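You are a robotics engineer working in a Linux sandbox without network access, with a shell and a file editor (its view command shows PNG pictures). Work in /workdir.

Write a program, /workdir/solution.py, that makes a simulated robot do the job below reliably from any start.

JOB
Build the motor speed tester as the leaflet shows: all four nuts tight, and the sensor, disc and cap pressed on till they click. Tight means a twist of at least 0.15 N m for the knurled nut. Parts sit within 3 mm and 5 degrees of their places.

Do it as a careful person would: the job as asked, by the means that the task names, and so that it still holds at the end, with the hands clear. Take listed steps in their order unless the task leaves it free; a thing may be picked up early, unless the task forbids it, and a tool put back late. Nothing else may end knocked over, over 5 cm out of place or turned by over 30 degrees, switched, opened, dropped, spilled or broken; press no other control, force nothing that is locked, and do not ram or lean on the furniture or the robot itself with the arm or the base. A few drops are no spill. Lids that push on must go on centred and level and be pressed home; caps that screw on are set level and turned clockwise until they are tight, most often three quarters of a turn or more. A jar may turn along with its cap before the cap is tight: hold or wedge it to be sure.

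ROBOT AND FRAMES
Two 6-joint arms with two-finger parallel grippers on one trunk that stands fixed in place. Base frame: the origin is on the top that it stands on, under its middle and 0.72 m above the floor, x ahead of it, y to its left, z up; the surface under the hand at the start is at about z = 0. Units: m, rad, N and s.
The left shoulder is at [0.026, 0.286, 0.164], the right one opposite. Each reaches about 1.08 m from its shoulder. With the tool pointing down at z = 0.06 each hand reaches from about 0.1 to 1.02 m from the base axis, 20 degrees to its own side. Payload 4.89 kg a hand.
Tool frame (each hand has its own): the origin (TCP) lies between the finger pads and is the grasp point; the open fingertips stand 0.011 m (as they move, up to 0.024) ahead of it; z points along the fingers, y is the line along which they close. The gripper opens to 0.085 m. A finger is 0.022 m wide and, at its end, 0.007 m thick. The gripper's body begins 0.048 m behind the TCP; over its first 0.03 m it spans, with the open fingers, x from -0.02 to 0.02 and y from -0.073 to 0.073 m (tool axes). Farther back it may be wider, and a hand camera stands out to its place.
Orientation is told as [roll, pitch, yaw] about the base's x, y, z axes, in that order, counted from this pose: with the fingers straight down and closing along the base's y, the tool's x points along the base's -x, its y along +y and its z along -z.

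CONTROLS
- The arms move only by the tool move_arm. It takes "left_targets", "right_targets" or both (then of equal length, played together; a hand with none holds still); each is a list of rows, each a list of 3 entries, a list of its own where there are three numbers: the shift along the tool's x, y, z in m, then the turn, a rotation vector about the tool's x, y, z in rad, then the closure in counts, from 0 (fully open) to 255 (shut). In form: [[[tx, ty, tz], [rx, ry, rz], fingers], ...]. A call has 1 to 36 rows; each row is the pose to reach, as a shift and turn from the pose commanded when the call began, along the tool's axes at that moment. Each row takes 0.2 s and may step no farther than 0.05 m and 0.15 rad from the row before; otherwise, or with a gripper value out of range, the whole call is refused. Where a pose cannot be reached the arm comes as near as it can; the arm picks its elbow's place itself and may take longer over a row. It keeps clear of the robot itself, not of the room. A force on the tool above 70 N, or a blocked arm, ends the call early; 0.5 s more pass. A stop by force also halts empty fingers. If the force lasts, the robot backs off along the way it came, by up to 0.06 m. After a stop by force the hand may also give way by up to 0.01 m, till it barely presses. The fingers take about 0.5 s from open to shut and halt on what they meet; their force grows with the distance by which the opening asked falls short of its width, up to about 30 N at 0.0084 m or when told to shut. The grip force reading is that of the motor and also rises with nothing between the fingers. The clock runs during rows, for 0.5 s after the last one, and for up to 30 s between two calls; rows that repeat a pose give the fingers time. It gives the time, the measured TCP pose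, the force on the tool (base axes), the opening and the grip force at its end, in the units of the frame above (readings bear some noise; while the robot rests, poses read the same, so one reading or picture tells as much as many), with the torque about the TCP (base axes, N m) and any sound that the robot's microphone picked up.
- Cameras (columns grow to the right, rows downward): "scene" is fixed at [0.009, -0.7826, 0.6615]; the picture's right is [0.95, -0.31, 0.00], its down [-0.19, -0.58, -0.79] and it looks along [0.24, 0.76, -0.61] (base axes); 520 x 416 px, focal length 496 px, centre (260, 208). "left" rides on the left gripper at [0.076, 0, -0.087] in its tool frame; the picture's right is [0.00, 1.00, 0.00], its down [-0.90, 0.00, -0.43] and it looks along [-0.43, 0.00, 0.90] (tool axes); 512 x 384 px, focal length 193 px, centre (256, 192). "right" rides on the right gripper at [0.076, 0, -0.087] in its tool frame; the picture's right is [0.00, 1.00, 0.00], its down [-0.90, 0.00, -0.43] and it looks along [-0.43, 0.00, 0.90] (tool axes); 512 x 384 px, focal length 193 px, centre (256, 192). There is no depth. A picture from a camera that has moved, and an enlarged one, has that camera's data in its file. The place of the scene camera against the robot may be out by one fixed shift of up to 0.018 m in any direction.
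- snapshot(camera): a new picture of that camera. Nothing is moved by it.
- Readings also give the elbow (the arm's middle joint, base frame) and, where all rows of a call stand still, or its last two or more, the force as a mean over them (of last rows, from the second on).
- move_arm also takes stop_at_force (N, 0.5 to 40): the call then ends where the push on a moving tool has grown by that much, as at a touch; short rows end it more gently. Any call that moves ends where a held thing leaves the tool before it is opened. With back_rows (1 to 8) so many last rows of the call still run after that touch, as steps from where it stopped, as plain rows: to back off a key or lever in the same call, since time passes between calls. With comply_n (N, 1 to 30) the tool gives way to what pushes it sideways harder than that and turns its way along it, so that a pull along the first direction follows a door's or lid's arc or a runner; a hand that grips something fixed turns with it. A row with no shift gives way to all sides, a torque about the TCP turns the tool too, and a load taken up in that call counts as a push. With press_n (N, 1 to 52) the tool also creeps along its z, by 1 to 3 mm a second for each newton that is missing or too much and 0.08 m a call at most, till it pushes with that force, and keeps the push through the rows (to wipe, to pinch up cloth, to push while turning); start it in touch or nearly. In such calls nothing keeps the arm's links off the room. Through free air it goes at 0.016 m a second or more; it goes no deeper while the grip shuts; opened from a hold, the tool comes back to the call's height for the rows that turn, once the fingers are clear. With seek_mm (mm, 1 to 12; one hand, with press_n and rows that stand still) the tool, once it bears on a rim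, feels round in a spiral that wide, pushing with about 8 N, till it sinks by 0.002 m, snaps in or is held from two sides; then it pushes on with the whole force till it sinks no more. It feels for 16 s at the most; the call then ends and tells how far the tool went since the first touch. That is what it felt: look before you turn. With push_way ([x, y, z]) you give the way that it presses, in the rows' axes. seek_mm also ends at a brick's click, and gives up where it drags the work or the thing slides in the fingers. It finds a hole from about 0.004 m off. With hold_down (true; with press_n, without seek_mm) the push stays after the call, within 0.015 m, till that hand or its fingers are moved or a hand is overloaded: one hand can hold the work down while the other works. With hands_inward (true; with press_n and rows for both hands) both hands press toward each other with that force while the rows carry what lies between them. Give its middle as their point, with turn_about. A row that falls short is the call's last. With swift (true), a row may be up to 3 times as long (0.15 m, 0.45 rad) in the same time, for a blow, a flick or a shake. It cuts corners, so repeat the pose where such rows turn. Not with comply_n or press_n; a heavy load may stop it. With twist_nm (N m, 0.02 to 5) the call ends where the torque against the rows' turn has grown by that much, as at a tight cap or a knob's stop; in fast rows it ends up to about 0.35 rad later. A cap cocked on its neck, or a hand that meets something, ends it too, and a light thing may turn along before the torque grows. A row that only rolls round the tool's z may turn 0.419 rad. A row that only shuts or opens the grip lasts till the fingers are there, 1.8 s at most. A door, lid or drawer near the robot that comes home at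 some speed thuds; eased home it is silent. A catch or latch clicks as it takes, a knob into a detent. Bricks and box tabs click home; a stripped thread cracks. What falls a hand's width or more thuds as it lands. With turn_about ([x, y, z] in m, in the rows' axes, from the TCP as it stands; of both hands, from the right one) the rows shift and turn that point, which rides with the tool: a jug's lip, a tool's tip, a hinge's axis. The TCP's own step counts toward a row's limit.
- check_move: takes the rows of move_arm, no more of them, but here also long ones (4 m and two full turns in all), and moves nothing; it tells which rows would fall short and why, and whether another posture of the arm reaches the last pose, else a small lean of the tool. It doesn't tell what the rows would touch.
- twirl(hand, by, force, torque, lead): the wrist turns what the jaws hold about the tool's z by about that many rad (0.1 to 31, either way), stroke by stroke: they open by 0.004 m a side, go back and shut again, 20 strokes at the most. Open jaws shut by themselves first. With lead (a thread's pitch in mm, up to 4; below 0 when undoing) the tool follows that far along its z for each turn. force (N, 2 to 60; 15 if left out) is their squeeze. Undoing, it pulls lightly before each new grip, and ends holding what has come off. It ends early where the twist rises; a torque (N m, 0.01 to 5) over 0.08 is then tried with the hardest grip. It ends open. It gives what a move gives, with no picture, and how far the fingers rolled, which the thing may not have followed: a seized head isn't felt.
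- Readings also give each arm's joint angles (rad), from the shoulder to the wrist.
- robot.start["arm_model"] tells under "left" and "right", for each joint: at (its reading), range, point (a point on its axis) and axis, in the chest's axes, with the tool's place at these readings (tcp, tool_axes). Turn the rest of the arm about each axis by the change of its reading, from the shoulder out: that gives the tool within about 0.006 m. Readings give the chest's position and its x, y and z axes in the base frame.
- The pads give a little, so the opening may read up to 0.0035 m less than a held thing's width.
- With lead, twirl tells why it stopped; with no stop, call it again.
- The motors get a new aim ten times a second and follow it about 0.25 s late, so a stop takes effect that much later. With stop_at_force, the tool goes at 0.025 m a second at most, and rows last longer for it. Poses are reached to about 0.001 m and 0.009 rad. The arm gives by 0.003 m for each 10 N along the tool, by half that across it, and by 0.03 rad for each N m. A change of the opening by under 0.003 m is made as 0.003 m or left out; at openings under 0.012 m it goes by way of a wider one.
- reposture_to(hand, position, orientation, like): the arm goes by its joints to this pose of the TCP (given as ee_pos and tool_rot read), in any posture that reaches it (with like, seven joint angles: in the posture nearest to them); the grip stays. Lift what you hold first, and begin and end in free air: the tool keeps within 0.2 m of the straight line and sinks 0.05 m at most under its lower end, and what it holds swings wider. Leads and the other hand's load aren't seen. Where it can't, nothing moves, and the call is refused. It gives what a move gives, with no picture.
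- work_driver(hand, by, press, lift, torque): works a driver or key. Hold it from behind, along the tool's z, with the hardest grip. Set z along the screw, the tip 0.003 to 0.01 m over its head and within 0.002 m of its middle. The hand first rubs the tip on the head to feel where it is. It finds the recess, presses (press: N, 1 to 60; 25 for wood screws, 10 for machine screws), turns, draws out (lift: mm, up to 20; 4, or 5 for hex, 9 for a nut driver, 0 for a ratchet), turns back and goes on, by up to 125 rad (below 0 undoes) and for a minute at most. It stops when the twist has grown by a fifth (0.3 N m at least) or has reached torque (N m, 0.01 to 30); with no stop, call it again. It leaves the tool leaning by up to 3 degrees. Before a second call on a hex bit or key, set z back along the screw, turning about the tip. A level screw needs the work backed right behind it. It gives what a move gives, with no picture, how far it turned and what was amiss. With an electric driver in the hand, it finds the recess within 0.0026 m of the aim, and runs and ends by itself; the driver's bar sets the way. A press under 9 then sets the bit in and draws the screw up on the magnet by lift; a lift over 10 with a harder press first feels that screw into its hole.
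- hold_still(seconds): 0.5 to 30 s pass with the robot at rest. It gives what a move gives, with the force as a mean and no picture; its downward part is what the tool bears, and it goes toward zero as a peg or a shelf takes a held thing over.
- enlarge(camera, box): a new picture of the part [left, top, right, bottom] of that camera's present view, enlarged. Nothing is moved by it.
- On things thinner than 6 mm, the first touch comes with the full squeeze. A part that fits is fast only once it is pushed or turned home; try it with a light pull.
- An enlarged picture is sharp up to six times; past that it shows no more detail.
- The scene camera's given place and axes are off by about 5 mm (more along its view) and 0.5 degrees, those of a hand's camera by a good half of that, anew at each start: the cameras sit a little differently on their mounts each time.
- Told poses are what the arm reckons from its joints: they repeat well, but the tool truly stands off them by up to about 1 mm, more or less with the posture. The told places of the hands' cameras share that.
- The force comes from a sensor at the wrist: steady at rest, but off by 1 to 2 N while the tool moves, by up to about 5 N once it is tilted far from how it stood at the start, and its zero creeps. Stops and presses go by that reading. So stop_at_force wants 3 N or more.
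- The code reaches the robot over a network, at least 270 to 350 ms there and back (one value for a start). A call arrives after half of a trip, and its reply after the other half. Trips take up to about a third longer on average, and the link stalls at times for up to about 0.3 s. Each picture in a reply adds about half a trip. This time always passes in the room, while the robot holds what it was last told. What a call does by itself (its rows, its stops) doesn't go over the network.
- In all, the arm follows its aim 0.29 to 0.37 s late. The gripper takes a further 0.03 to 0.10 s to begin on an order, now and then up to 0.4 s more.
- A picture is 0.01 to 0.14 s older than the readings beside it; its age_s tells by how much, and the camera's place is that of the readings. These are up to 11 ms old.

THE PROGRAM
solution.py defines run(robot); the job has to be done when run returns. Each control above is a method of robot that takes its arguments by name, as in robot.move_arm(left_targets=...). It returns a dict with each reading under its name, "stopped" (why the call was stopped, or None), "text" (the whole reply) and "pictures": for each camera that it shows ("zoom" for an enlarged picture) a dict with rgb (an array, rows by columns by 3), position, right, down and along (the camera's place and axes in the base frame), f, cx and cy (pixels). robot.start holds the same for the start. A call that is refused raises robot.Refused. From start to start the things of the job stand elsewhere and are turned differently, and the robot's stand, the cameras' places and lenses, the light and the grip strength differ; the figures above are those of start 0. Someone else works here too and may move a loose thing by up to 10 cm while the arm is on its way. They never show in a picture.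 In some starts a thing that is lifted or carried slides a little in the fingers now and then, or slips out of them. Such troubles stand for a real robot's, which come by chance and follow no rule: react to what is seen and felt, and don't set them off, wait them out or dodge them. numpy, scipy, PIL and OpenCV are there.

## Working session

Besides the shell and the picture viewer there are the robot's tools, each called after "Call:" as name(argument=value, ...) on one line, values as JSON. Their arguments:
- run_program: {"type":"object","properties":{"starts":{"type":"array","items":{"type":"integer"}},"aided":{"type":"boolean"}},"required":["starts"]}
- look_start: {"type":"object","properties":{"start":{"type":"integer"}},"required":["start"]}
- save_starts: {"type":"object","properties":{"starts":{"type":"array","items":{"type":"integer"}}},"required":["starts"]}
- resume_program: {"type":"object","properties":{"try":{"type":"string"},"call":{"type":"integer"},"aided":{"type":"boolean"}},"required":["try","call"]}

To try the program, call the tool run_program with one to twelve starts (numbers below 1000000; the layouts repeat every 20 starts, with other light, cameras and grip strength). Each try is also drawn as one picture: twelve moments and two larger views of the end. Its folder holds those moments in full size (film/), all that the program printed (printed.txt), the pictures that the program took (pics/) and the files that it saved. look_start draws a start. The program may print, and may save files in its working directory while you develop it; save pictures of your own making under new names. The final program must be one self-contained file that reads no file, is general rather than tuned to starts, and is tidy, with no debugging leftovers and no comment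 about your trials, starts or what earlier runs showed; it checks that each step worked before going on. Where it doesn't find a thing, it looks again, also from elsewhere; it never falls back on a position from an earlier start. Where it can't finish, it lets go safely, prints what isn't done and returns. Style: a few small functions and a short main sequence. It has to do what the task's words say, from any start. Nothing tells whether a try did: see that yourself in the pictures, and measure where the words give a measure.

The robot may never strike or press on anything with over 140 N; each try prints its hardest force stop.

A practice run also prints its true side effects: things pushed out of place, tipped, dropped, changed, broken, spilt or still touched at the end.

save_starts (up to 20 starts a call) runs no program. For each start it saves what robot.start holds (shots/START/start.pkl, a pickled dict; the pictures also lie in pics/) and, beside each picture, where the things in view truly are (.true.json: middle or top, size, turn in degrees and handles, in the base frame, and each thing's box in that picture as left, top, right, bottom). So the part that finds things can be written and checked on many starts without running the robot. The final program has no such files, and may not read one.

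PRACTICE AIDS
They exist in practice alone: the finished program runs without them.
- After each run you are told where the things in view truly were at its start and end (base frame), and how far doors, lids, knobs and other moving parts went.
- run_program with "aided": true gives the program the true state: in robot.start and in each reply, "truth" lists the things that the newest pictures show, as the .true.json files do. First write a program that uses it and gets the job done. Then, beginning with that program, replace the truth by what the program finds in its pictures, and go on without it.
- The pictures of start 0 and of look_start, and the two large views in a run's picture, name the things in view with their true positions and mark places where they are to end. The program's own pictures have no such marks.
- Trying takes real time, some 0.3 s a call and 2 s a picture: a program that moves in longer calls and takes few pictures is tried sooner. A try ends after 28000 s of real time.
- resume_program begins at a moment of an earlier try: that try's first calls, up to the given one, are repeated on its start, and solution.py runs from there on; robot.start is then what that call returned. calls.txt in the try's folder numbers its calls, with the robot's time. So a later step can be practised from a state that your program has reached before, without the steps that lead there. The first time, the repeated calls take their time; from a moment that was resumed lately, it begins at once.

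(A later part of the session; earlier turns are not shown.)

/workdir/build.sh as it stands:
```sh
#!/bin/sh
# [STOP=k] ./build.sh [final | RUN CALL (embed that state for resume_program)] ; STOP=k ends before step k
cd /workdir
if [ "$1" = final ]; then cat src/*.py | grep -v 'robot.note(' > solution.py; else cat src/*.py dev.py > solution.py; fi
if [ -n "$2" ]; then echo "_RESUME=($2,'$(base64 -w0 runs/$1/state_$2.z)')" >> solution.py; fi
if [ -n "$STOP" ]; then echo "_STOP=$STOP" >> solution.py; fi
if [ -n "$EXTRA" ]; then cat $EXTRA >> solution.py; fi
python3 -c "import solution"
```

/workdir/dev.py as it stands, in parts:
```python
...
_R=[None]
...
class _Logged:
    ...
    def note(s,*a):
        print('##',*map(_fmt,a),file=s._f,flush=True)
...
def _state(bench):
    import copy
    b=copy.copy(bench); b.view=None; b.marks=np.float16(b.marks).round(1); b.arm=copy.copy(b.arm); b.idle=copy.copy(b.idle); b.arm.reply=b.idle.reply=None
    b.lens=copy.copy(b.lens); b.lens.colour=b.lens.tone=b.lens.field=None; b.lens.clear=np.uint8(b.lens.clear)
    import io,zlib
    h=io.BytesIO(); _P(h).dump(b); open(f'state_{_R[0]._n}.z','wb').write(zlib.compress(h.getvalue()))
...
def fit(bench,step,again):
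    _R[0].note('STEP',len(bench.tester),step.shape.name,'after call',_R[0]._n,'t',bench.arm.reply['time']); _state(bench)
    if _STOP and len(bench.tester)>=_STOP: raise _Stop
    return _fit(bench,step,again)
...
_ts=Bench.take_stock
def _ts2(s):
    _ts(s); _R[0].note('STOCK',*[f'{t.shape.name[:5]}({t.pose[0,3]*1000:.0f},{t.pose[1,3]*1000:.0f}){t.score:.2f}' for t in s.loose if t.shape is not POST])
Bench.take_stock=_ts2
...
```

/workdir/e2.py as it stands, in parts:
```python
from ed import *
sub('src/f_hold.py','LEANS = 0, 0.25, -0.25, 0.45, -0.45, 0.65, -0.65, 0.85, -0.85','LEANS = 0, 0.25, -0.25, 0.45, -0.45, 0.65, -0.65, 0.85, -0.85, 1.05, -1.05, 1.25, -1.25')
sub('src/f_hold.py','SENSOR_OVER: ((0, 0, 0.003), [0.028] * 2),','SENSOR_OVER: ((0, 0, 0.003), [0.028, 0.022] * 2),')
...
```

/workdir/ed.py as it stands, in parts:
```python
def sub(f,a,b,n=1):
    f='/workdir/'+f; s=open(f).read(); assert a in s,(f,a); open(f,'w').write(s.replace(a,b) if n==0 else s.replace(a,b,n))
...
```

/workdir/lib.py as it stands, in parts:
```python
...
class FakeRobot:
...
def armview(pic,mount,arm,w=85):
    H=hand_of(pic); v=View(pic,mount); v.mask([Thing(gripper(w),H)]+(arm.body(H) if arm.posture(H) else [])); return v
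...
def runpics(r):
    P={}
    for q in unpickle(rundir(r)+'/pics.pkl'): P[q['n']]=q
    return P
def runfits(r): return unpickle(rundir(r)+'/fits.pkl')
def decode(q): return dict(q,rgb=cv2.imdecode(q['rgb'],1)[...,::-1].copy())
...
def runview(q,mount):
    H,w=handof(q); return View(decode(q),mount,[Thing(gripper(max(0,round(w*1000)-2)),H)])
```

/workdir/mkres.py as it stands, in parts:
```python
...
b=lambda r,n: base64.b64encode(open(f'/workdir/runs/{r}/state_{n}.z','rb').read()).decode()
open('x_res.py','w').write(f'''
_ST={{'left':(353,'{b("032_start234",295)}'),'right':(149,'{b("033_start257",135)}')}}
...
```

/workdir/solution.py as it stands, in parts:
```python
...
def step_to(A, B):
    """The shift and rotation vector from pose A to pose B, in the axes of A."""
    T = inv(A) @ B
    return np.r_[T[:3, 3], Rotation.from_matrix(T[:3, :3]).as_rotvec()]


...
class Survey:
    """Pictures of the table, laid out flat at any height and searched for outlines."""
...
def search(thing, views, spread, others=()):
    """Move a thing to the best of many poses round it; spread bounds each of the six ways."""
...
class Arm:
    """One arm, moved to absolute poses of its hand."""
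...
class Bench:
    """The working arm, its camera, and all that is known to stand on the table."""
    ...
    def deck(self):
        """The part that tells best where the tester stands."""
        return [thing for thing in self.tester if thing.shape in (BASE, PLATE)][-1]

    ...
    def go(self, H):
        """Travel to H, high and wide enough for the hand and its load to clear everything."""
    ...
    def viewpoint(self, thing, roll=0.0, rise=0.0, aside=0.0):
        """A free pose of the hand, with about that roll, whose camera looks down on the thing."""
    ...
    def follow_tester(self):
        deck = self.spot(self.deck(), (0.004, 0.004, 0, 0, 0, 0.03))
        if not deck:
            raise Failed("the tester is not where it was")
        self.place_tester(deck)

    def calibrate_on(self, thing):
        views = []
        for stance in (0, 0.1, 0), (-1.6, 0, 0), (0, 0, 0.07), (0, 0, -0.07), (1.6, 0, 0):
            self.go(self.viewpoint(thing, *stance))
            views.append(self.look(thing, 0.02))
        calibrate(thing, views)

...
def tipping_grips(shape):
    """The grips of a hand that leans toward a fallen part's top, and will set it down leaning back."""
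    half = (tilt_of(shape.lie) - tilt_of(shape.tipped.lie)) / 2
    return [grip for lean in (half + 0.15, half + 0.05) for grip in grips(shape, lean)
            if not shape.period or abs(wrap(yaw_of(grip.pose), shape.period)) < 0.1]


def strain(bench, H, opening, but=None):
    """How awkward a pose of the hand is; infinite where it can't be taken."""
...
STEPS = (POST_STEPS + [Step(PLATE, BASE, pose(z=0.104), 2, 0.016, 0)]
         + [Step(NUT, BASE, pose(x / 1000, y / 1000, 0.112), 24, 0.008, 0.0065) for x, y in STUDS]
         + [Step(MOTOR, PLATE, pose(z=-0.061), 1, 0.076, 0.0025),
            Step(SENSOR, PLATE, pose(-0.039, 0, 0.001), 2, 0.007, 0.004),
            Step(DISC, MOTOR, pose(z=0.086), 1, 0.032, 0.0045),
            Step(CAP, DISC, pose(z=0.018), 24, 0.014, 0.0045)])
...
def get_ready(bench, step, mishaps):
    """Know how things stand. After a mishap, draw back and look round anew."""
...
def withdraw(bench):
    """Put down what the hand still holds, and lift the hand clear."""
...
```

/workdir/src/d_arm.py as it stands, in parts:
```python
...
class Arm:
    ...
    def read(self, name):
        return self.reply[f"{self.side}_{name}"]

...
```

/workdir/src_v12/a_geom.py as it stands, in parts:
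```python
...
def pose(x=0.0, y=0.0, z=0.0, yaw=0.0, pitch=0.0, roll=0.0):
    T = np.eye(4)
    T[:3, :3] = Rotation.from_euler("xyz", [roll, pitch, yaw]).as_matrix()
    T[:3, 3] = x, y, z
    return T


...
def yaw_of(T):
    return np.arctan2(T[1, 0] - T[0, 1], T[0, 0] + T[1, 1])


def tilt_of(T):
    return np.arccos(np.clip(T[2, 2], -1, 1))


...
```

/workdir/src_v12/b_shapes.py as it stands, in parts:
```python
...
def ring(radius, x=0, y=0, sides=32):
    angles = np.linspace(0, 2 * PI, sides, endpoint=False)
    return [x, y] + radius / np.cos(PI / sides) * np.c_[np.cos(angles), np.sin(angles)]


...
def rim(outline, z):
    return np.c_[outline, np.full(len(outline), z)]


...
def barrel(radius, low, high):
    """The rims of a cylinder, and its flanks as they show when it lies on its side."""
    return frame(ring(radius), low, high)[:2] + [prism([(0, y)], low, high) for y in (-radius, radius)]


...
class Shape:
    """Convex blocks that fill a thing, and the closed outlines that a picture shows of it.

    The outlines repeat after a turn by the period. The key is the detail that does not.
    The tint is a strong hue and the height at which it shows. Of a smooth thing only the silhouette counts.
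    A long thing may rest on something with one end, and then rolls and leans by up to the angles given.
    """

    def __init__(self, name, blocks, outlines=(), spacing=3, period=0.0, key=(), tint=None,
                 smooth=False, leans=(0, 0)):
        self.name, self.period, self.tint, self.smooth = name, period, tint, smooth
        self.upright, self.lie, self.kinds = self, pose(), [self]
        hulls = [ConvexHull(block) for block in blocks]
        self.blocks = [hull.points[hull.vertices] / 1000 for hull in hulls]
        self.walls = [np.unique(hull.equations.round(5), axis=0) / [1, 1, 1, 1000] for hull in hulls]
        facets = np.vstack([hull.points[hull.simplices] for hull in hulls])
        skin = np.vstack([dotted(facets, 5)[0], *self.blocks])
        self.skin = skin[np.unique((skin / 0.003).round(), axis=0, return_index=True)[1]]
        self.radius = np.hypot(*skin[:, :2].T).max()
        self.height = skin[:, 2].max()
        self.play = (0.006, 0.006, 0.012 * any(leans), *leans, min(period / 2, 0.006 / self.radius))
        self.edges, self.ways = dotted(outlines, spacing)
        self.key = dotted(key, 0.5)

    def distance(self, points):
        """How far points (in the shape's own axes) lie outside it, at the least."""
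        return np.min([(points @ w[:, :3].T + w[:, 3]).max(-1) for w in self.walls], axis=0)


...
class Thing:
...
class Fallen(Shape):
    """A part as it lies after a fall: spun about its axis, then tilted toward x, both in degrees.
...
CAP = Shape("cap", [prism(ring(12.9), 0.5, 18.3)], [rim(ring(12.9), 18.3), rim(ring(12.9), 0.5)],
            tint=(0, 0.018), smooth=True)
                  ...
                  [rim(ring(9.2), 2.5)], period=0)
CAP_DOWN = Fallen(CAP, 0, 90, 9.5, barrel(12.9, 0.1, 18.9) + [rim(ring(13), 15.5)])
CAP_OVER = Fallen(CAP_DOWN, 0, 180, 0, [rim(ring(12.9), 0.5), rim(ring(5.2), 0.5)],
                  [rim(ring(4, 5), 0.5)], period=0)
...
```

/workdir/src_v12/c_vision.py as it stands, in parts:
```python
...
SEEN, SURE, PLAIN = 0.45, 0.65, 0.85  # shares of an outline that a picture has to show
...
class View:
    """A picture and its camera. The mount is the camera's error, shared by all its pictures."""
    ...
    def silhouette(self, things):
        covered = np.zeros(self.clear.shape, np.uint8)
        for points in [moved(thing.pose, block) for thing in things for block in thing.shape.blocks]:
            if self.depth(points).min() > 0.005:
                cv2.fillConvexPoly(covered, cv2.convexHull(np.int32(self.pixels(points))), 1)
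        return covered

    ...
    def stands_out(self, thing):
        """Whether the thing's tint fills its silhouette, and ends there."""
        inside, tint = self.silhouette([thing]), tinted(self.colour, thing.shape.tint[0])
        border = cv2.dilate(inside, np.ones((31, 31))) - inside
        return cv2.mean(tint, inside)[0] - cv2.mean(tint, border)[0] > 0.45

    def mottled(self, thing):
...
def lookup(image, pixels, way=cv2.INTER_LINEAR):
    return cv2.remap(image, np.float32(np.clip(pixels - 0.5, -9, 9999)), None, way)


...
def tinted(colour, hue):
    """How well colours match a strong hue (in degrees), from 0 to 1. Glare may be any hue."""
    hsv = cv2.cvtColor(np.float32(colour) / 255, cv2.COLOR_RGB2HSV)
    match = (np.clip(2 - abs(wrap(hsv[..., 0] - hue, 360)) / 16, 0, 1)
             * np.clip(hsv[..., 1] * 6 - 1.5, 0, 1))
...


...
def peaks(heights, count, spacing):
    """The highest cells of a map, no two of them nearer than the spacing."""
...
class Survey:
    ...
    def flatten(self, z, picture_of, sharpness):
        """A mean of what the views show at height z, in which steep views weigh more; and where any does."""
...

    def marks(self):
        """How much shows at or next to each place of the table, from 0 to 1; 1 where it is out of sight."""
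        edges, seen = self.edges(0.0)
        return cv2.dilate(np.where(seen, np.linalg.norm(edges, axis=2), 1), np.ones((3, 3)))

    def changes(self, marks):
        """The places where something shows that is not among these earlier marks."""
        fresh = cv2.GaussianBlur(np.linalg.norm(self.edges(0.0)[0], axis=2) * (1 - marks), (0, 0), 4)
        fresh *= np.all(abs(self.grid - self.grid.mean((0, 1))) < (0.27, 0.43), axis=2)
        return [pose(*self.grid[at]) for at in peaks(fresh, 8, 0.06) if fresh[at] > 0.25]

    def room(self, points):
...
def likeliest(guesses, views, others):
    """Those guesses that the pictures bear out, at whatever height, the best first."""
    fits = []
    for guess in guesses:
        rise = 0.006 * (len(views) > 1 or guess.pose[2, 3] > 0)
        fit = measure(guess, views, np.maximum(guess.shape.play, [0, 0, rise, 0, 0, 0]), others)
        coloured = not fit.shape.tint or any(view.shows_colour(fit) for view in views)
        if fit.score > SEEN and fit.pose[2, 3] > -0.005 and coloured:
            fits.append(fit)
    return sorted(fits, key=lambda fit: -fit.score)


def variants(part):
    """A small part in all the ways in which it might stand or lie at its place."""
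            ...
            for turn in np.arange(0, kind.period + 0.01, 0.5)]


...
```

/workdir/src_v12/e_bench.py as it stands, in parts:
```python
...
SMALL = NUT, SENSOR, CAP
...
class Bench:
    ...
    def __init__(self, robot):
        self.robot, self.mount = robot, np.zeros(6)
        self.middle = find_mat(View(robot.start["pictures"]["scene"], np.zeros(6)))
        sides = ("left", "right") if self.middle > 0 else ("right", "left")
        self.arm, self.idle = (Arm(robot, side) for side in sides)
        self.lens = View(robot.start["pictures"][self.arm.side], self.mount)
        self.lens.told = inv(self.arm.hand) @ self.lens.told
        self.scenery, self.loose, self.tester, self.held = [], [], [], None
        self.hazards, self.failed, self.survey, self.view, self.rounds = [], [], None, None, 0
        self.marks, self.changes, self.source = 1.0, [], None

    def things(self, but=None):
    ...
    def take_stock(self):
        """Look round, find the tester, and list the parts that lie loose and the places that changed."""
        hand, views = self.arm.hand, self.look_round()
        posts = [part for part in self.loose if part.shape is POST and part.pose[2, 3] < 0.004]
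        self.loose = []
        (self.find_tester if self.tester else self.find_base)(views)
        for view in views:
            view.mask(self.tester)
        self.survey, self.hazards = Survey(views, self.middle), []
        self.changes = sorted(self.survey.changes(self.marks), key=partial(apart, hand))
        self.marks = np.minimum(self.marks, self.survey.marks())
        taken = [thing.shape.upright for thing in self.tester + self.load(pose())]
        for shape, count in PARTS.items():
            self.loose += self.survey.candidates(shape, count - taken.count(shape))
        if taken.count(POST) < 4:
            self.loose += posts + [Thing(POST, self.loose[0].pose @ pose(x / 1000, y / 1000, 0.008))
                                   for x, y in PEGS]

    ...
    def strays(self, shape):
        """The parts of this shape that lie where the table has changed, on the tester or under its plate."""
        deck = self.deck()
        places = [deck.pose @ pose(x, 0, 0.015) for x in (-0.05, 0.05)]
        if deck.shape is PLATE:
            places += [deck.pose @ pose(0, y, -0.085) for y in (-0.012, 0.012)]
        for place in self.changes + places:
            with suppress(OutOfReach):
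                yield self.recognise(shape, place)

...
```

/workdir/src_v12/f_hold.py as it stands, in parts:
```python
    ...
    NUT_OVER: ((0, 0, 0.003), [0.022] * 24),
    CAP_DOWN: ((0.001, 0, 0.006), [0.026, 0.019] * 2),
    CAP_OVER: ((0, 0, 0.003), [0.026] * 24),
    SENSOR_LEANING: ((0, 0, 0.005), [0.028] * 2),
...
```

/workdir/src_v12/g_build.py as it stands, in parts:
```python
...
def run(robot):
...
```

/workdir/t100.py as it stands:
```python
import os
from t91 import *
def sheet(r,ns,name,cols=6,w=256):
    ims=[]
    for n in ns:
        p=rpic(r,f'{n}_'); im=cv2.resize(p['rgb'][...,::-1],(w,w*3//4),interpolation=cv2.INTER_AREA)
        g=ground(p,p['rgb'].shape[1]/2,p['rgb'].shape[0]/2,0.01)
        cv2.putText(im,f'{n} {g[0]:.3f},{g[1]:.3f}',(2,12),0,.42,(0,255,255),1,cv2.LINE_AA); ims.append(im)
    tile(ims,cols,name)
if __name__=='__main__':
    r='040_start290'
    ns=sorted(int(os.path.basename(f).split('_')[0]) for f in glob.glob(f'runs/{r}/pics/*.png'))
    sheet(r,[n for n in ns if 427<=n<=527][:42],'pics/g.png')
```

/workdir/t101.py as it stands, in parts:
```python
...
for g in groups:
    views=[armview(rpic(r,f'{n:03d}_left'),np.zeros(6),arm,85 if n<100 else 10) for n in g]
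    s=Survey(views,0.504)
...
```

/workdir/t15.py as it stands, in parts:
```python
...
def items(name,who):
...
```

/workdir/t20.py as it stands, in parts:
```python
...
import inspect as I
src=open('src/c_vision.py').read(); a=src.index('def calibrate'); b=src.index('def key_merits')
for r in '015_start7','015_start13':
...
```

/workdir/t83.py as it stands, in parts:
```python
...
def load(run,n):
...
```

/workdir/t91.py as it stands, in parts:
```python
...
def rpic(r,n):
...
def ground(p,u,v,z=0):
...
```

View /workdir/pics/g.png

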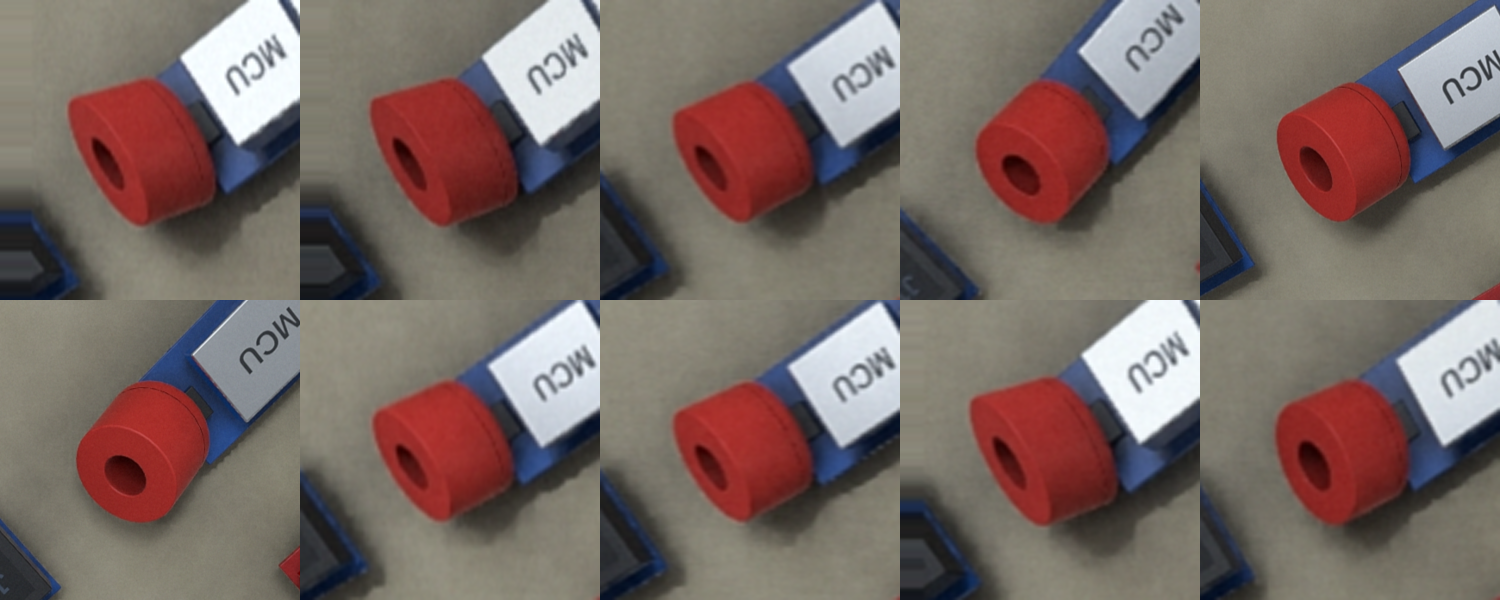

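```bash
cd /workdir && cp -r src src_v13 && python3 - <<'E'
from ed import sub
sub('src/b_shapes.py','''CAP_DOWN = Fallen(CAP, 0, 90, 9.5, barrel(12.9, 0.1, 18.9) + [rim(ring(13), 15.5)])
''','''CAP_EDGES = barrel(12.9, 0.1, 18.9) + [rim(ring(13), 15.5)]
CAP_LEANING = Fallen(CAP, 0, 45, 9.5, CAP_EDGES, leans=(0, 0.25))
CAP_DOWN = Fallen(CAP, 0, 90, 9.5, CAP_EDGES)
CAP_PROPPED = Fallen(CAP_DOWN, 0, 135, 9.5, CAP_EDGES + [rim(ring(5.2), 0.1)], leans=(0, 0.25))
''')
sub('src/b_shapes.py','''A long thing may rest on something with one end,''','''A thing may rest on something with one end,''')
sub('src/f_hold.py','''    CAP_DOWN: ((0.001, 0, 0.006), [0.026, 0.019] * 2),
''','''    CAP_LEANING: ((0, 0, 0.009), [0.026] * 2),
    CAP_DOWN: ((0.001, 0, 0.006), [0.026, 0.019] * 2),
    CAP_PROPPED: ((0, 0, 0.009), [0.026] * 2),
''')
E
cat > t104.py <<'E'
from t100 import *
from multiprocessing import Pool
KN={v:k for k,v in SH.items()}
def desc(f):
    out={}
    for t in f: out.setdefault(KN[t.shape],(round(float(t.score),2),(t.pose[:3,3]*1000).round().tolist(),round(np.degrees(yaw_of(t.pose))),round(np.degrees(tilt_of(t.pose@t.shape.lie)))))
    return out
def job(run):
    r=run[5:]; out=[]
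    L=open(run+'/log.txt').read()
    C=re.findall(r'## RECOG (\d+) cap \[.*?\] <(\w+) \[(.*?)\] yaw(\S+) tilt\S+ s(\S+)>',L)
    if not C: return out
    P=runpics(r); m=[x for x in runfits(r) if x['mount'].any()][-1]['mount']
    for i,(n,k,p,y,s) in enumerate(C[:5]):
        n=int(n); t=Thing(SH[k],pose(*np.array(eval(p))/1000,np.radians(float(y))))
        vs=[runview(P[j],m) for j in (n-2,n) if j in P]
        out.append((r,n,k,s,{a:(b[0],b[3]) for a,b in desc(likeliest(variants(t),vs,[])).items()}))
    return out
def job2(ns):
    vs=[View(rpic('040_start290',f'{n}_'),np.zeros(6)) for n in ns]
    p=rpic('040_start290',f'{ns[0]}_'); g=ground(p,p['rgb'].shape[1]/2,p['rgb'].shape[0]/2,0.012)
    t0=time.time(); f=likeliest(variants(Thing(CAP,pose(g[0],g[1]))),vs,[])
    return ns,desc(f),round(time.time()-t0,1),f and [round(cv2.mean(np.linalg.norm(v.field,axis=2),cv2.erode(v.silhouette([f[0]]),np.ones((15,15))))[0],2) for v in vs],f and [v.stands_out(f[0]) for v in vs]
with Pool(4) as p:
    for o in p.imap(job2,[(550,552),(795,797),(852,854),(492,494),(819,821)]): print(o,flush=True)
    for o in p.imap(job,sorted(glob.glob('runs/024*')+glob.glob('runs/027*'))):
        for x in o: print(*x,flush=True)
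E
time python3 t104.py
```

```text
((550, 552), {'CAP_PROPPED': (0.69, [259.0, 65.0, -2.0], 89, 134), 'CAP_LEANING': (0.59, [259.0, 64.0, -3.0], -92, 45)}, 15.7, [0.26, 0.26], [True, True])
((795, 797), {'CAP_LEANING': (0.64, [260.0, 64.0, -3.0], -87, 45), 'CAP_PROPPED': (0.63, [259.0, 64.0, -3.0], 87, 135)}, 13.2, [0.25, 0.25], [True, True])
((852, 854), {'CAP_PROPPED': (0.65, [259.0, 64.0, -3.0], 88, 135), 'CAP_LEANING': (0.58, [259.0, 64.0, -4.0], -92, 45)}, 13.3, [0.25, 0.26], [True, True])
((492, 494), {'CAP_DOWN': (0.6, [366.0, 136.0, -3.0], -180, 90), 'CAP_PROPPED': (0.48, [363.0, 137.0, -4.0], -14, 157)}, 16.4, [0.66, 0.66], [True, True])
((819, 821), {'CAP_DOWN': (0.53, [317.0, 82.0, -4.0], 0, 90)}, 7.9, [0.67, 0.63], [True, True])
024_start102 57 cap 1.00 {'cap': (1.0, 0), 'CAP_OVER': (0.95, 180), 'CAP_LEANING': (0.87, 7), 'CAP_PROPPED': (0.76, 160), 'CAP_DOWN': (0.55, 90)}
024_start102 61 cap 1.00 {'CAP_LEANING': (0.98, 1), 'CAP_OVER': (0.96, 180), 'cap': (0.96, 0), 'CAP_PROPPED': (0.73, 157)}
024_start102 79 CAP_DOWN 0.78 {'CAP_DOWN': (0.7, 90), 'CAP_LEANING': (0.53, 23), 'CAP_PROPPED': (0.47, 122)}
024_start102 111 CAP_DOWN 0.76 {'CAP_DOWN': (0.72, 90), 'CAP_LEANING': (0.62, 19), 'cap': (0.5, 0), 'CAP_PROPPED': (0.46, 157)}
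024_start102 129 CAP_DOWN 0.76 {'CAP_DOWN': (0.74, 90), 'CAP_LEANING': (0.61, 33), 'cap': (0.52, 0)}
024_start103 171 cap 1.00 {'cap': (1.0, 0), 'CAP_LEANING': (0.91, 18), 'CAP_PROPPED': (0.7, 179), 'CAP_OVER': (0.65, 180), 'CAP_DOWN': (0.57, 90)}
024_start103 198 cap 1.00 {'cap': (1.0, 0), 'CAP_LEANING': (0.89, 7), 'CAP_PROPPED': (0.67, 179), 'CAP_OVER': (0.67, 180), 'CAP_DOWN': (0.57, 90)}
024_start107 370 CAP_DOWN 0.73 {'CAP_DOWN': (0.64, 90), 'CAP_LEANING': (0.62, 23), 'CAP_PROPPED': (0.55, 165)}
024_start107 374 CAP_DOWN 0.69 {'CAP_DOWN': (0.75, 90), 'CAP_LEANING': (0.56, 26), 'CAP_PROPPED': (0.51, 154)}
024_start107 378 CAP_DOWN 0.71 {'CAP_DOWN': (0.64, 90)}
024_start107 382 CAP_DOWN 0.68 {'CAP_DOWN': (0.78, 90), 'CAP_LEANING': (0.57, 30), 'CAP_PROPPED': (0.5, 148), 'cap': (0.47, 0)}
024_start108 124 cap 1.00 {'cap': (1.0, 0), 'CAP_LEANING': (0.75, 17), 'CAP_OVER': (0.61, 180), 'CAP_PROPPED': (0.51, 163)}
024_start111 261 cap 0.89 {'CAP_LEANING': (1.0, 15), 'CAP_OVER': (1.0, 180), 'CAP_PROPPED': (0.84, 178), 'cap': (0.81, 0), 'CAP_DOWN': (0.54, 90)}
024_start111 286 cap 1.00 {'cap': (1.0, 0), 'CAP_LEANING': (1.0, 3), 'CAP_OVER': (1.0, 180), 'CAP_PROPPED': (0.79, 163), 'CAP_DOWN': (0.54, 90)}
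024_start111 311 cap 1.00 {'cap': (1.0, 0), 'CAP_OVER': (1.0, 180), 'CAP_LEANING': (0.97, 4), 'CAP_PROPPED': (0.8, 165), 'CAP_DOWN': (0.51, 90)}
024_start111 329 CAP_DOWN 0.77 {'CAP_DOWN': (0.82, 90), 'CAP_LEANING': (0.61, 20), 'CAP_PROPPED': (0.58, 109), 'cap': (0.5, 0)}
024_start113 57 cap 0.95 {'CAP_LEANING': (1.0, 10), 'CAP_OVER': (1.0, 180), 'CAP_PROPPED': (0.98, 170), 'cap': (0.89, 0), 'CAP_DOWN': (0.48, 90)}
024_start113 82 cap 1.00 {'cap': (1.0, 0), 'CAP_LEANING': (1.0, 9), 'CAP_OVER': (1.0, 180), 'CAP_PROPPED': (0.98, 171), 'CAP_DOWN': (0.45, 90)}
024_start113 107 cap 0.95 {'CAP_LEANING': (1.0, 9), 'CAP_PROPPED': (1.0, 171), 'CAP_OVER': (0.99, 180), 'cap': (0.97, 0), 'CAP_DOWN': (0.49, 90)}
024_start113 125 CAP_DOWN 0.77 {'CAP_DOWN': (0.72, 90), 'CAP_LEANING': (0.49, 30), 'cap': (0.47, 0)}
024_start113 143 CAP_DOWN 0.76 {'CAP_DOWN': (0.75, 90), 'CAP_LEANING': (0.49, 15)}
024_start114 73 cap 0.95 {'cap': (0.98, 0), 'CAP_LEANING': (0.97, 11), 'CAP_PROPPED': (0.69, 176), 'CAP_OVER': (0.68, 180), 'CAP_DOWN': (0.46, 90)}
024_start118 221 cap 1.00 {'cap': (0.97, 0), 'CAP_LEANING': (0.72, 19), 'CAP_PROPPED': (0.57, 179), 'CAP_OVER': (0.55, 180)}
027_start149 776 CAP_DOWN 0.64 {'CAP_DOWN': (0.65, 90), 'CAP_LEANING': (0.5, 35), 'cap': (0.47, 0)}
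027_start149 797 CAP_DOWN 0.65 {'CAP_DOWN': (0.7, 90), 'CAP_LEANING': (0.53, 21), 'cap': (0.49, 0), 'CAP_PROPPED': (0.46, 112)}
027_start154 834 CAP_DOWN 0.71 {'CAP_DOWN': (0.73, 90), 'CAP_LEANING': (0.49, 25), 'cap': (0.47, 0)}
real	1m42.017s
user	2m52.997s
sys	0m18.846s
```

```bash
cd /workdir && python3 - <<'E'
from ed import sub
sub('src/b_shapes.py','''CAP_LEANING = Fallen(CAP, 0, 45, 9.5, CAP_EDGES, leans=(0, 0.25))
''','')
sub('src/b_shapes.py','''CAP_EDGES + [rim(ring(5.2), 0.1)], leans=(0, 0.25))''','''CAP_EDGES)''')
sub('src/b_shapes.py','''A thing may rest on something with one end,''','''A long thing may rest on something with one end,''')
sub('src/f_hold.py','''    CAP_LEANING: ((0, 0, 0.009), [0.026] * 2),
''','')
E
cat > t105.py <<'E'
from t100 import *
from multiprocessing import Pool
K={}
for name,e in dict(plain=CAP_EDGES,bore=CAP_EDGES+[rim(ring(5.2),0.1)],noline=barrel(12.9,.3,18.7),nolinebore=barrel(12.9,.3,18.7)+[rim(ring(5.2),0.1)]).items():
    for tilt in 122,135,148: K[name,tilt]=Fallen(CAP_DOWN,0,tilt,9.5,e)
def job2(ns):
    vs=[View(rpic('040_start290',f'{n}_'),np.zeros(6)) for n in ns]
    out={}
    for k,s in K.items():
        f=likeliest([Thing(s,pose(.259,.065,0,y)) for y in (1.5,-1.6)],vs,[])
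        out[k]=[(round(float(t.score),2),round(np.degrees(yaw_of(t.pose))),round(t.pose[2,3]*1000)) for t in f]
    return ns,out
with Pool(4) as p:
    for ns,o in p.imap(job2,[(550,552),(795,797),(852,854),(548,)]):
        print(ns)
        for k,v in o.items(): print('  ',k,v)
E
time python3 t105.py
```

```text
(550, 552)
   ('plain', 122) []
   ('plain', 135) [(0.63, 89, -3)]
   ('plain', 148) []
   ('bore', 122) [(0.48, 88, -2)]
   ('bore', 135) [(0.65, 88, -3)]
   ('bore', 148) []
   ('noline', 122) []
   ('noline', 135) [(0.67, 88, -3), (0.46, -87, -3)]
   ('noline', 148) [(0.52, 89, -2), (0.48, -85, -3)]
   ('nolinebore', 122) []
   ('nolinebore', 135) [(0.69, 89, -3)]
   ('nolinebore', 148) []
(795, 797)
   ('plain', 122) [(0.47, -87, -1)]
   ('plain', 135) [(0.61, 88, -4)]
   ('plain', 148) [(0.48, -82, -1), (0.45, 90, -4)]
   ('bore', 122) []
   ('bore', 135) [(0.61, 88, -3)]
   ('bore', 148) []
   ('noline', 122) []
   ('noline', 135) [(0.63, 88, -3), (0.51, -84, -3)]
   ('noline', 148) [(0.51, -82, -3), (0.48, 89, -3)]
   ('nolinebore', 122) [(0.47, 87, -2)]
   ('nolinebore', 135) [(0.65, 88, -3)]
   ('nolinebore', 148) []
(852, 854)
   ('plain', 122) [(0.48, -87, -1)]
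   ('plain', 135) [(0.59, 88, -4)]
   ('plain', 148) [(0.47, -83, -2)]
   ('bore', 122) []
   ('bore', 135) [(0.63, 88, -4)]
   ('bore', 148) []
   ('noline', 122) []
   ('noline', 135) [(0.66, 88, -3), (0.51, -86, -5)]
   ('noline', 148) [(0.52, -83, -3), (0.48, 89, -3)]
   ('nolinebore', 122) []
   ('nolinebore', 135) [(0.65, 88, -3)]
   ('nolinebore', 148) []
(548,)
   ('plain', 122) [(0.6, 87, 0), (0.47, -93, 0)]
   ('plain', 135) [(0.7, 87, 0), (0.6, -95, 0)]
   ('plain', 148) [(0.7, 88, 0), (0.54, -98, 0)]
   ('bore', 122) [(0.59, 88, 0)]
   ('bore', 135) [(0.72, 87, 0), (0.56, -95, 0)]
   ('bore', 148) [(0.61, 87, 0), (0.51, -98, 0)]
   ('noline', 122) [(0.6, -95, 0), (0.59, 87, 0)]
   ('noline', 135) [(0.75, 89, 0), (0.6, -95, 0)]
   ('noline', 148) [(0.69, 88, 0), (0.56, -99, 0)]
   ('nolinebore', 122) [(0.56, 87, 0), (0.52, -94, 0)]
   ('nolinebore', 135) [(0.82, 87, 0), (0.6, -95, 0)]
   ('nolinebore', 148) [(0.67, 87, 0), (0.48, -98, 0)]
real	0m10.270s
user	0m17.591s
sys	0m2.245s
```

```bash
cd /workdir && python3 - <<'E'
from ed import sub
sub('src/b_shapes.py','''CAP_EDGES = barrel(12.9, 0.1, 18.9) + [rim(ring(13), 15.5)]
CAP_DOWN = Fallen(CAP, 0, 90, 9.5, CAP_EDGES)
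CAP_PROPPED = Fallen(CAP_DOWN, 0, 135, 9.5, CAP_EDGES)
''','''CAP_DOWN = Fallen(CAP, 0, 90, 9.5, barrel(12.9, 0.1, 18.9) + [rim(ring(13), 15.5)])
CAP_PROPPED = Fallen(CAP_DOWN, 0, 135, 9.5, barrel(12.9, 0.3, 18.7), leans=(0, 0.2))
''')
sub('src/b_shapes.py','''A long thing may rest on something with one end,''','''A thing may rest on something with one end,''')
sub('src/c_vision.py','''        if fit.score > SEEN and fit.pose[2, 3] > -0.005 and coloured:
''','''        if fit.score > SEEN and fit.pose[2, 3] > -0.005 and tilt_of(fit.pose) < 0.4 and coloured:
''')
sub('src/c_vision.py','''        """Whether the thing's tint fills its silhouette, and ends there."""
        inside, tint = self.silhouette([thing]), tinted(self.colour, thing.shape.tint[0])
        border = cv2.dilate(inside, np.ones((31, 31))) - inside
        return cv2.mean(tint, inside)[0] - cv2.mean(tint, border)[0] > 0.45
''','''        """Whether the thing's tint fills its silhouette and ends there, with no pattern on a smooth thing."""
        inside, tint = self.silhouette([thing]), tinted(self.colour, thing.shape.tint[0])
        border = cv2.dilate(inside, np.ones((31, 31))) - inside
        pattern = cv2.mean(np.linalg.norm(self.field, axis=2), cv2.erode(inside, np.ones((15, 15))))[0]
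        return (cv2.mean(tint, inside)[0] - cv2.mean(tint, border)[0] > 0.45
                and not (thing.shape.upright.smooth and pattern > 0.48))
''')
sub('src/c_vision.py','''    def marks(self):
        """How much shows at or next to each place of the table, from 0 to 1; 1 where it is out of sight."""
        edges, seen = self.edges(0.0)
        return cv2.dilate(np.where(seen, np.linalg.norm(edges, axis=2), 1), np.ones((3, 3)))

    def changes(self, marks):
        """The places where something shows that is not among these earlier marks."""
        fresh = cv2.GaussianBlur(np.linalg.norm(self.edges(0.0)[0], axis=2) * (1 - marks), (0, 0), 4)
        fresh *= np.all(abs(self.grid - self.grid.mean((0, 1))) < (0.27, 0.43), axis=2)
        return [pose(*self.grid[at]) for at in peaks(fresh, 8, 0.06) if fresh[at] > 0.25]
''','''    def traces(self, tint):
        """How much of a tint, or else of any edge, shows at each place, from 0 to 1; and where any does."""
        if tint:
            layer, seen = self.flatten(tint[1], lambda view, at: tinted(lookup(view.colour, at), tint[0]), 8)
        else:
            layer, seen = self.edges(0.0)
        return np.linalg.norm(layer, axis=2), seen

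    def changes(self, marks, tint):
        """The places with traces that are not among the earlier marks, and the marks that still hold."""
        traces, seen = self.traces(tint)
        blur, reach, count, least = (3, (0.33, 0.6), 3, 0.45) if tint else (4, (0.27, 0.43), 8, 0.25)
        fresh = cv2.GaussianBlur(traces * (1 - marks), (0, 0), blur)
        fresh *= np.all(abs(self.grid - self.grid.mean((0, 1))) < reach, axis=2)
        return ([pose(*self.grid[at]) for at in peaks(fresh, count, 0.06) if fresh[at] > least],
                np.minimum(marks, cv2.dilate(np.where(seen, traces, 1), np.ones((3, 3)))))
''')
sub('src/e_bench.py','''        self.marks, self.changes, self.source = 1.0, [], None
''','''        self.marks, self.changes = dict.fromkeys([None] + [shape.tint for shape in SMALL], 1.0), {}
''')
sub('src/e_bench.py','''        self.scenery, self.loose, self.tester, self.held = [], [], [], None
''','''        self.scenery, self.loose, self.tester, self.held, self.source = [], [], [], None, None
''')
sub('src/e_bench.py','''        self.changes = sorted(self.survey.changes(self.marks), key=partial(apart, hand))
        self.marks = np.minimum(self.marks, self.survey.marks())
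''','''        for tint in self.marks:
            self.changes[tint], self.marks[tint] = self.survey.changes(self.marks[tint], tint)
        self.changes[None].sort(key=partial(apart, hand))
''')
sub('src/e_bench.py','''        for place in self.changes + places:
''','''        for place in (self.changes[shape.tint] if shape in SMALL else []) + self.changes[None] + places:
''')
sub('dev.py','''b.marks=np.float16(b.marks).round(1);''','''b.marks={k:np.float16(v).round(1) for k,v in b.marks.items()};''')
sub('dev.py','''    _ts(s); _R[0].note('STOCK',''','''    _ts(s); _R[0].note('CHANGES',{k:[(p[:2,3]*1000).round().tolist() for p in v] for k,v in s.changes.items()}); _R[0].note('STOCK',''')
E
time python3 t104.py | cut -c1-200
```

```text
((550, 552), {'CAP_PROPPED': (0.66, [259.0, 65.0, -2.0], 89, 134)}, 8.9, [0.26, 0.26], [True, True])
((795, 797), {'CAP_PROPPED': (0.64, [259.0, 64.0, -3.0], 88, 135)}, 8.6, [0.25, 0.25], [True, True])
((852, 854), {'CAP_PROPPED': (0.67, [259.0, 65.0, -3.0], 91, 134)}, 8.9, [0.25, 0.26], [True, True])
((492, 494), {'CAP_DOWN': (0.6, [366.0, 136.0, -3.0], -180, 90)}, 8.5, [0.66, 0.66], [False, False])
((819, 821), {'CAP_DOWN': (0.53, [317.0, 82.0, -4.0], 0, 90)}, 4.6, [0.67, 0.63], [False, False])
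024_start102 57 cap 1.00 {'cap': (1.0, 0), 'CAP_OVER': (0.95, 180), 'CAP_PROPPED': (0.65, 156), 'CAP_DOWN': (0.55, 90)}
024_start102 61 cap 1.00 {'CAP_OVER': (0.96, 180), 'cap': (0.96, 0), 'CAP_PROPPED': (0.57, 156)}
024_start102 79 CAP_DOWN 0.78 {'CAP_DOWN': (0.7, 90), 'CAP_PROPPED': (0.55, 147)}
024_start102 111 CAP_DOWN 0.76 {'CAP_DOWN': (0.72, 90), 'CAP_PROPPED': (0.57, 150), 'cap': (0.5, 0)}
024_start102 129 CAP_DOWN 0.76 {'CAP_DOWN': (0.74, 90), 'CAP_PROPPED': (0.65, 144), 'cap': (0.52, 0)}
024_start103 171 cap 1.00 {'cap': (1.0, 0), 'CAP_OVER': (0.65, 180), 'CAP_PROPPED': (0.65, 152), 'CAP_DOWN': (0.57, 90)}
024_start103 198 cap 1.00 {'cap': (1.0, 0), 'CAP_OVER': (0.67, 180), 'CAP_DOWN': (0.57, 90)}
024_start107 370 CAP_DOWN 0.73 {'CAP_DOWN': (0.64, 90), 'CAP_PROPPED': (0.63, 145)}
024_start107 374 CAP_DOWN 0.69 {'CAP_DOWN': (0.75, 90), 'CAP_PROPPED': (0.57, 147)}
024_start107 378 CAP_DOWN 0.71 {'CAP_DOWN': (0.64, 90), 'CAP_PROPPED': (0.46, 153)}
024_start107 382 CAP_DOWN 0.68 {'CAP_DOWN': (0.78, 90), 'CAP_PROPPED': (0.57, 140), 'cap': (0.47, 0)}
024_start108 124 cap 1.00 {'cap': (1.0, 0), 'CAP_PROPPED': (0.7, 153), 'CAP_OVER': (0.61, 180)}
024_start111 261 cap 0.89 {'CAP_OVER': (1.0, 180), 'cap': (0.81, 0), 'CAP_PROPPED': (0.67, 154), 'CAP_DOWN': (0.54, 90)}
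024_start111 286 cap 1.00 {'cap': (1.0, 0), 'CAP_OVER': (1.0, 180), 'CAP_PROPPED': (0.71, 156), 'CAP_DOWN': (0.54, 90)}
024_start111 311 cap 1.00 {'cap': (1.0, 0), 'CAP_OVER': (1.0, 180), 'CAP_PROPPED': (0.62, 156), 'CAP_DOWN': (0.51, 90)}
024_start111 329 CAP_DOWN 0.77 {'CAP_DOWN': (0.82, 90), 'CAP_PROPPED': (0.62, 144), 'cap': (0.5, 0)}
024_start113 57 cap 0.95 {'CAP_OVER': (1.0, 180), 'cap': (0.89, 0), 'CAP_PROPPED': (0.59, 149), 'CAP_DOWN': (0.48, 90)}
024_start113 82 cap 1.00 {'cap': (1.0, 0), 'CAP_OVER': (1.0, 180), 'CAP_DOWN': (0.45, 90)}
024_start113 107 cap 0.95 {'CAP_OVER': (0.99, 180), 'cap': (0.97, 0), 'CAP_PROPPED': (0.53, 156), 'CAP_DOWN': (0.49, 90)}
024_start113 125 CAP_DOWN 0.77 {'CAP_DOWN': (0.72, 90), 'CAP_PROPPED': (0.58, 150), 'cap': (0.47, 0)}
024_start113 143 CAP_DOWN 0.76 {'CAP_DOWN': (0.75, 90)}
024_start114 73 cap 0.95 {'cap': (0.98, 0), 'CAP_OVER': (0.68, 180), 'CAP_DOWN': (0.46, 90)}
024_start118 221 cap 1.00 {'cap': (0.97, 0), 'CAP_OVER': (0.55, 180)}
027_start149 776 CAP_DOWN 0.64 {'CAP_DOWN': (0.65, 90), 'CAP_PROPPED': (0.51, 148), 'cap': (0.47, 0)}
027_start149 797 CAP_DOWN 0.65 {'CAP_DOWN': (0.7, 90), 'CAP_PROPPED': (0.53, 149), 'cap': (0.49, 0)}
027_start154 834 CAP_DOWN 0.71 {'CAP_DOWN': (0.73, 90), 'CAP_PROPPED': (0.49, 144), 'cap': (0.47, 0)}
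real	1m3.566s
user	1m48.484s
sys	0m10.254s
```

```bash
cd /workdir; ls runs | sed 's/.*_start//' | sort -n | uniq -c | awk '$1>1{print $2}' | while read s; do for d in runs/*_start$s; do if grep -q "slipped" $d/printed.txt 2>/dev/null; then echo $s; fi; done; done | uniq | while read s; do for d in runs/*_start$s; do echo $d $(tail -1 $d/calls.txt | cut -d' ' -f1-2) $(grep slipped $d/printed.txt | cut -c14-22 | tr '\n' ' '); done; done; for d in runs/040_* runs/038_* runs/037_*; do echo $d $(stat -c %y $d/solution.py | cut -c12-19) $(stat -c %y $d/calls.txt | cut -c12-19) $(tail -1 $d/calls.txt); done
```

```text
runs/019_start21 168 404.3 post: the post: the post: the post: the
runs/020_start21 81 185.7
runs/019_start30 204 476.5 post: the post: the post: the post: the post: the post: the post: the
runs/020_start30 73 161.9
runs/022_start79 433 1459.6 nut: the
runs/023_start79 213 429.2
runs/028_start170 551 1623.8 post: the nut: the nut: the
runs/029_start170 279 588.1
runs/035_start170 35 73.2
runs/033_start249 447 1503.7 post: the top plate
runs/035_start249 41 99.3
runs/034_start261 460 1658.3 nut: the
runs/039_start261 129 338.7
runs/036_start274 734 2127.7 nut: the nut: the
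runs/039_start274 49 122.9 led("the iled: the
runs/036_start276 508 1732.6 post: the cap: the
runs/039_start276 42 114.2
runs/036_start277 693 1907.2 nut: the
runs/037_start277 341 745.7
runs/038_start277 244 576.4
runs/040_start290 04:59:43 00:00:00 895 2528.7 s move_arm
runs/040_start291 05:00:18 00:00:00 333 1286.0 s move_arm
runs/040_start292 05:01:56 00:00:00 406 1437.7 s move_arm
runs/040_start293 05:00:18 00:00:00 415 1475.7 s move_arm
runs/040_start294 05:00:47 00:00:00 368 1388.0 s move_arm
runs/040_start295 04:59:43 00:00:00 359 1377.5 s move_arm
runs/040_start296 04:59:43 00:00:00 587 1866.7 s move_arm
runs/040_start297 04:59:43 00:00:00 340 1280.5 s move_arm
runs/040_start298 05:00:49 00:00:00 469 1535.4 s move_arm
runs/040_start299 05:00:15 00:00:00 366 1356.0 s move_arm
runs/038_start277 04:29:13 00:00:00 244 576.4 s move_arm
runs/037_start277 04:06:39 00:00:00 341 745.7 s move_arm
```

```bash
cd /workdir && ls runs/032_start230/state_* | tr '\n' ' '; grep "STEP" runs/032_start230/log.txt | tail -2; cat > mkres2.py <<'E'
from t100 import *
import base64,zlib
r='040_start290'; arm=Arm(FakeRobot(290),'left')
marks=dict.fromkeys([None]+[s.tint for s in SMALL],1.0)
for g in [[5, 8, 10], [47, 50, 52, 55, 57, 60], [78, 80, 83, 85, 88, 90]]:
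    s=Survey([armview(rpic(r,f'{n:03d}_left'),np.zeros(6),arm,85) for n in g],0.504)
    for t in marks: marks[t]=s.changes(marks[t],t)[1]
s=Survey([armview(rpic(r,f'{n:03d}_left'),np.zeros(6),arm,10) for n in [445, 447, 449, 451, 453, 455]],0.504)
for t in marks: print(t,[p[:2,3] for p in s.changes(marks[t],t)[0]])
M=base64.b64encode(zlib.compress(np.uint8(np.round(np.array(list(marks.values()))*5)).tobytes(),9)).decode()
n=max(int(re.search(r'state_(\d+)',f).group(1)) for f in glob.glob('runs/032_start230/state_*'))
B=base64.b64encode(open(f'runs/032_start230/state_{n}.z','rb').read()).decode()
open('x_res.py','w').write(f'''
_RESUME=(389,'{B}')
def _run(robot):
    import zlib,base64
    b=Bench(robot); b.arm.aim=b.arm.hand; b.arm.opening=.01; b.idle.aim=b.idle.hand; b.mount[:]=0; b.middle=.504
    M=np.frombuffer(zlib.decompress(base64.b64decode('{M}')),np.uint8).reshape(4,*{marks[None].shape})/5
    b.marks=dict(zip([None]+[s.tint for s in SMALL],M)); b.changes={{}}; b.loose=[]
    b.calibrate_on(b.deck()); b.go(b.viewpoint(b.deck())); b.follow_tester()
    for mishaps in range(1,4):
        try:
            get_ready(b,STEPS[0],mishaps); fit(b,STEPS[0],True); print('FITTED'); break
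        except (Failed,robot.Refused) as e: print('ERR',e)
    withdraw(b)
''')
print(n,len(M))
E
python3 mkres2.py && EXTRA=x_res.py ./build.sh && ls -la solution.py
# dry check of the grips on the propped cap
cat > t106.py <<'E'
from t83 import *
import glob,pickle
n=max(int(re.search(r'state_(\d+)',f).group(1)) for f in glob.glob('/workdir/runs/032_start230/state_*'))
b=load('032_start230',n); b.arm.reply=pickle.load(open('/workdir/shots/10/start.pkl','rb')); b.loose=[]
print([t.shape.name for t in b.tester])
part=S.Thing(S.CAP_PROPPED,S.pose(.259,.065,0,1.55))
for g in S.tipping_grips(part.shape): print(S.step_to(S.pose(),g.pose).round(3),g.opening,S.strain(b,part.pose@g.pose,g.opening,part))
E
python3 t106.py
```

```text
runs/032_start230/state_112.z runs/032_start230/state_134.z runs/032_start230/state_154.z runs/032_start230/state_180.z runs/032_start230/state_200.z runs/032_start230/state_225.z runs/032_start230/state_250.z runs/032_start230/state_275.z runs/032_start230/state_306.z runs/032_start230/state_326.z runs/032_start230/state_348.z runs/032_start230/state_370.z runs/032_start230/state_92.z ## STEP 12 disc after call 348 t 1288.2
## STEP 13 cap after call 370 t 1330.9
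None [array([0.482, 0.388]), array([0.39 , 0.458]), array([0.488, 0.5  ]), array([0.324, 0.526]), array([0.598, 0.586]), array([0.398, 0.398]), array([0.316, 0.464]), array([0.598, 0.702])]
(47, 0.014) [array([0.384, 0.58 ])]
(145, 0.019) []
(0, 0.018) [array([0.262, 0.066]), array([0.658, 0.454])]
370 43176
-rw-r--r-- 1 agent agent 186931 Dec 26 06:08 solution.py
['base', 'post', 'post', 'post', 'post', 'top plate', 'nut', 'nut', 'nut', 'nut', 'motor', 'sensor', 'disc']
[0.006 0.    0.034 0.    0.543 0.   ] 0.04 0.725539715062755
[0.006 0.    0.034 0.    0.543 0.   ] 0.034 0.725539715062755
[0.004 0.    0.034 0.    0.443 0.   ] 0.04 0.7515339930554984
[0.004 0.    0.034 0.    0.443 0.   ] 0.034 0.7515339930554984
```

Call:
resume_program(try="040_start290", call=389)

```text
start 290: the program ran to its end; ended at 1627 s after 88 calls; force stops 0; side effects: none; picture: runs/041_start290/film.png
truly, at the start (base frame, m): steel base middle [0.316, 0.502, 0.06], turned 51.0 degrees; square post middle [0.352, 0.698, 0.053], turned -100.0 degrees; square post middle [0.395, 0.69, 0.053], turned -100.0 degrees; square post middle [0.344, 0.655, 0.053], turned -100.0 degrees; square post middle [0.387, 0.647, 0.053], turned -100.0 degrees; top plate middle [0.471, 0.444, 0.02], turned -91.0 degrees; test motor middle [0.234, 0.337, 0.059], turned 102.0 degrees; speed sensor middle [0.33, 0.205, 0.01], turned 88.0 degrees; striped disc middle [0.436, 0.257, 0.009], turned -15.0 degrees; knurled nut middle [0.22, 0.709, 0.007], turned -135.0 degrees; knurled nut middle [0.493, 0.673, 0.007], turned -6.0 degrees; knurled nut middle [0.227, 0.817, 0.007], turned 132.0 degrees; knurled nut middle [0.17, 0.515, 0.007], turned 180.0 degrees; speed tester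 leaflet middle [0.63, 0.537, 0.133], turned -93.0 degrees; relay middle [0.367, 0.084, 0.013], turned -90.0 degrees; fuse middle [0.455, 0.092, 0.016], turned -90.0 degrees
truly, at the end (base frame, m): steel base middle [0.359, 0.481, 0.06], turned 83.0 degrees; square post middle [0.344, 0.563, 0.059], turned -98.0 degrees; square post middle [0.395, 0.558, 0.059], turned -97.0 degrees; square post middle [0.325, 0.405, 0.059], turned 172.0 degrees; square post middle [0.374, 0.398, 0.059], turned 173.0 degrees; top plate middle [0.36, 0.481, 0.111], turned -97.0 degrees; test motor middle [0.359, 0.481, 0.102], turned -97.0 degrees; speed sensor middle [0.365, 0.519, 0.115], turned -97.0 degrees; striped disc middle [0.359, 0.481, 0.138], turned -97.0 degrees; shaft cap middle [0.359, 0.481, 0.157], turned -99.0 degrees; knurled nut middle [0.325, 0.405, 0.119], turned 132.0 degrees; knurled nut middle [0.394, 0.557, 0.119], turned 8.0 degrees; knurled nut middle [0.344, 0.563, 0.119], turned 69.0 degrees; knurled nut middle [0.374, 0.399, 0.119], turned -151.0 degrees; speed tester leaflet middle [0.63, 0.537, 0.133], turned -93.0 degrees; plate rest middle [0.471, 0.444, 0.006], turned -91.0 degrees
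FITTED
```

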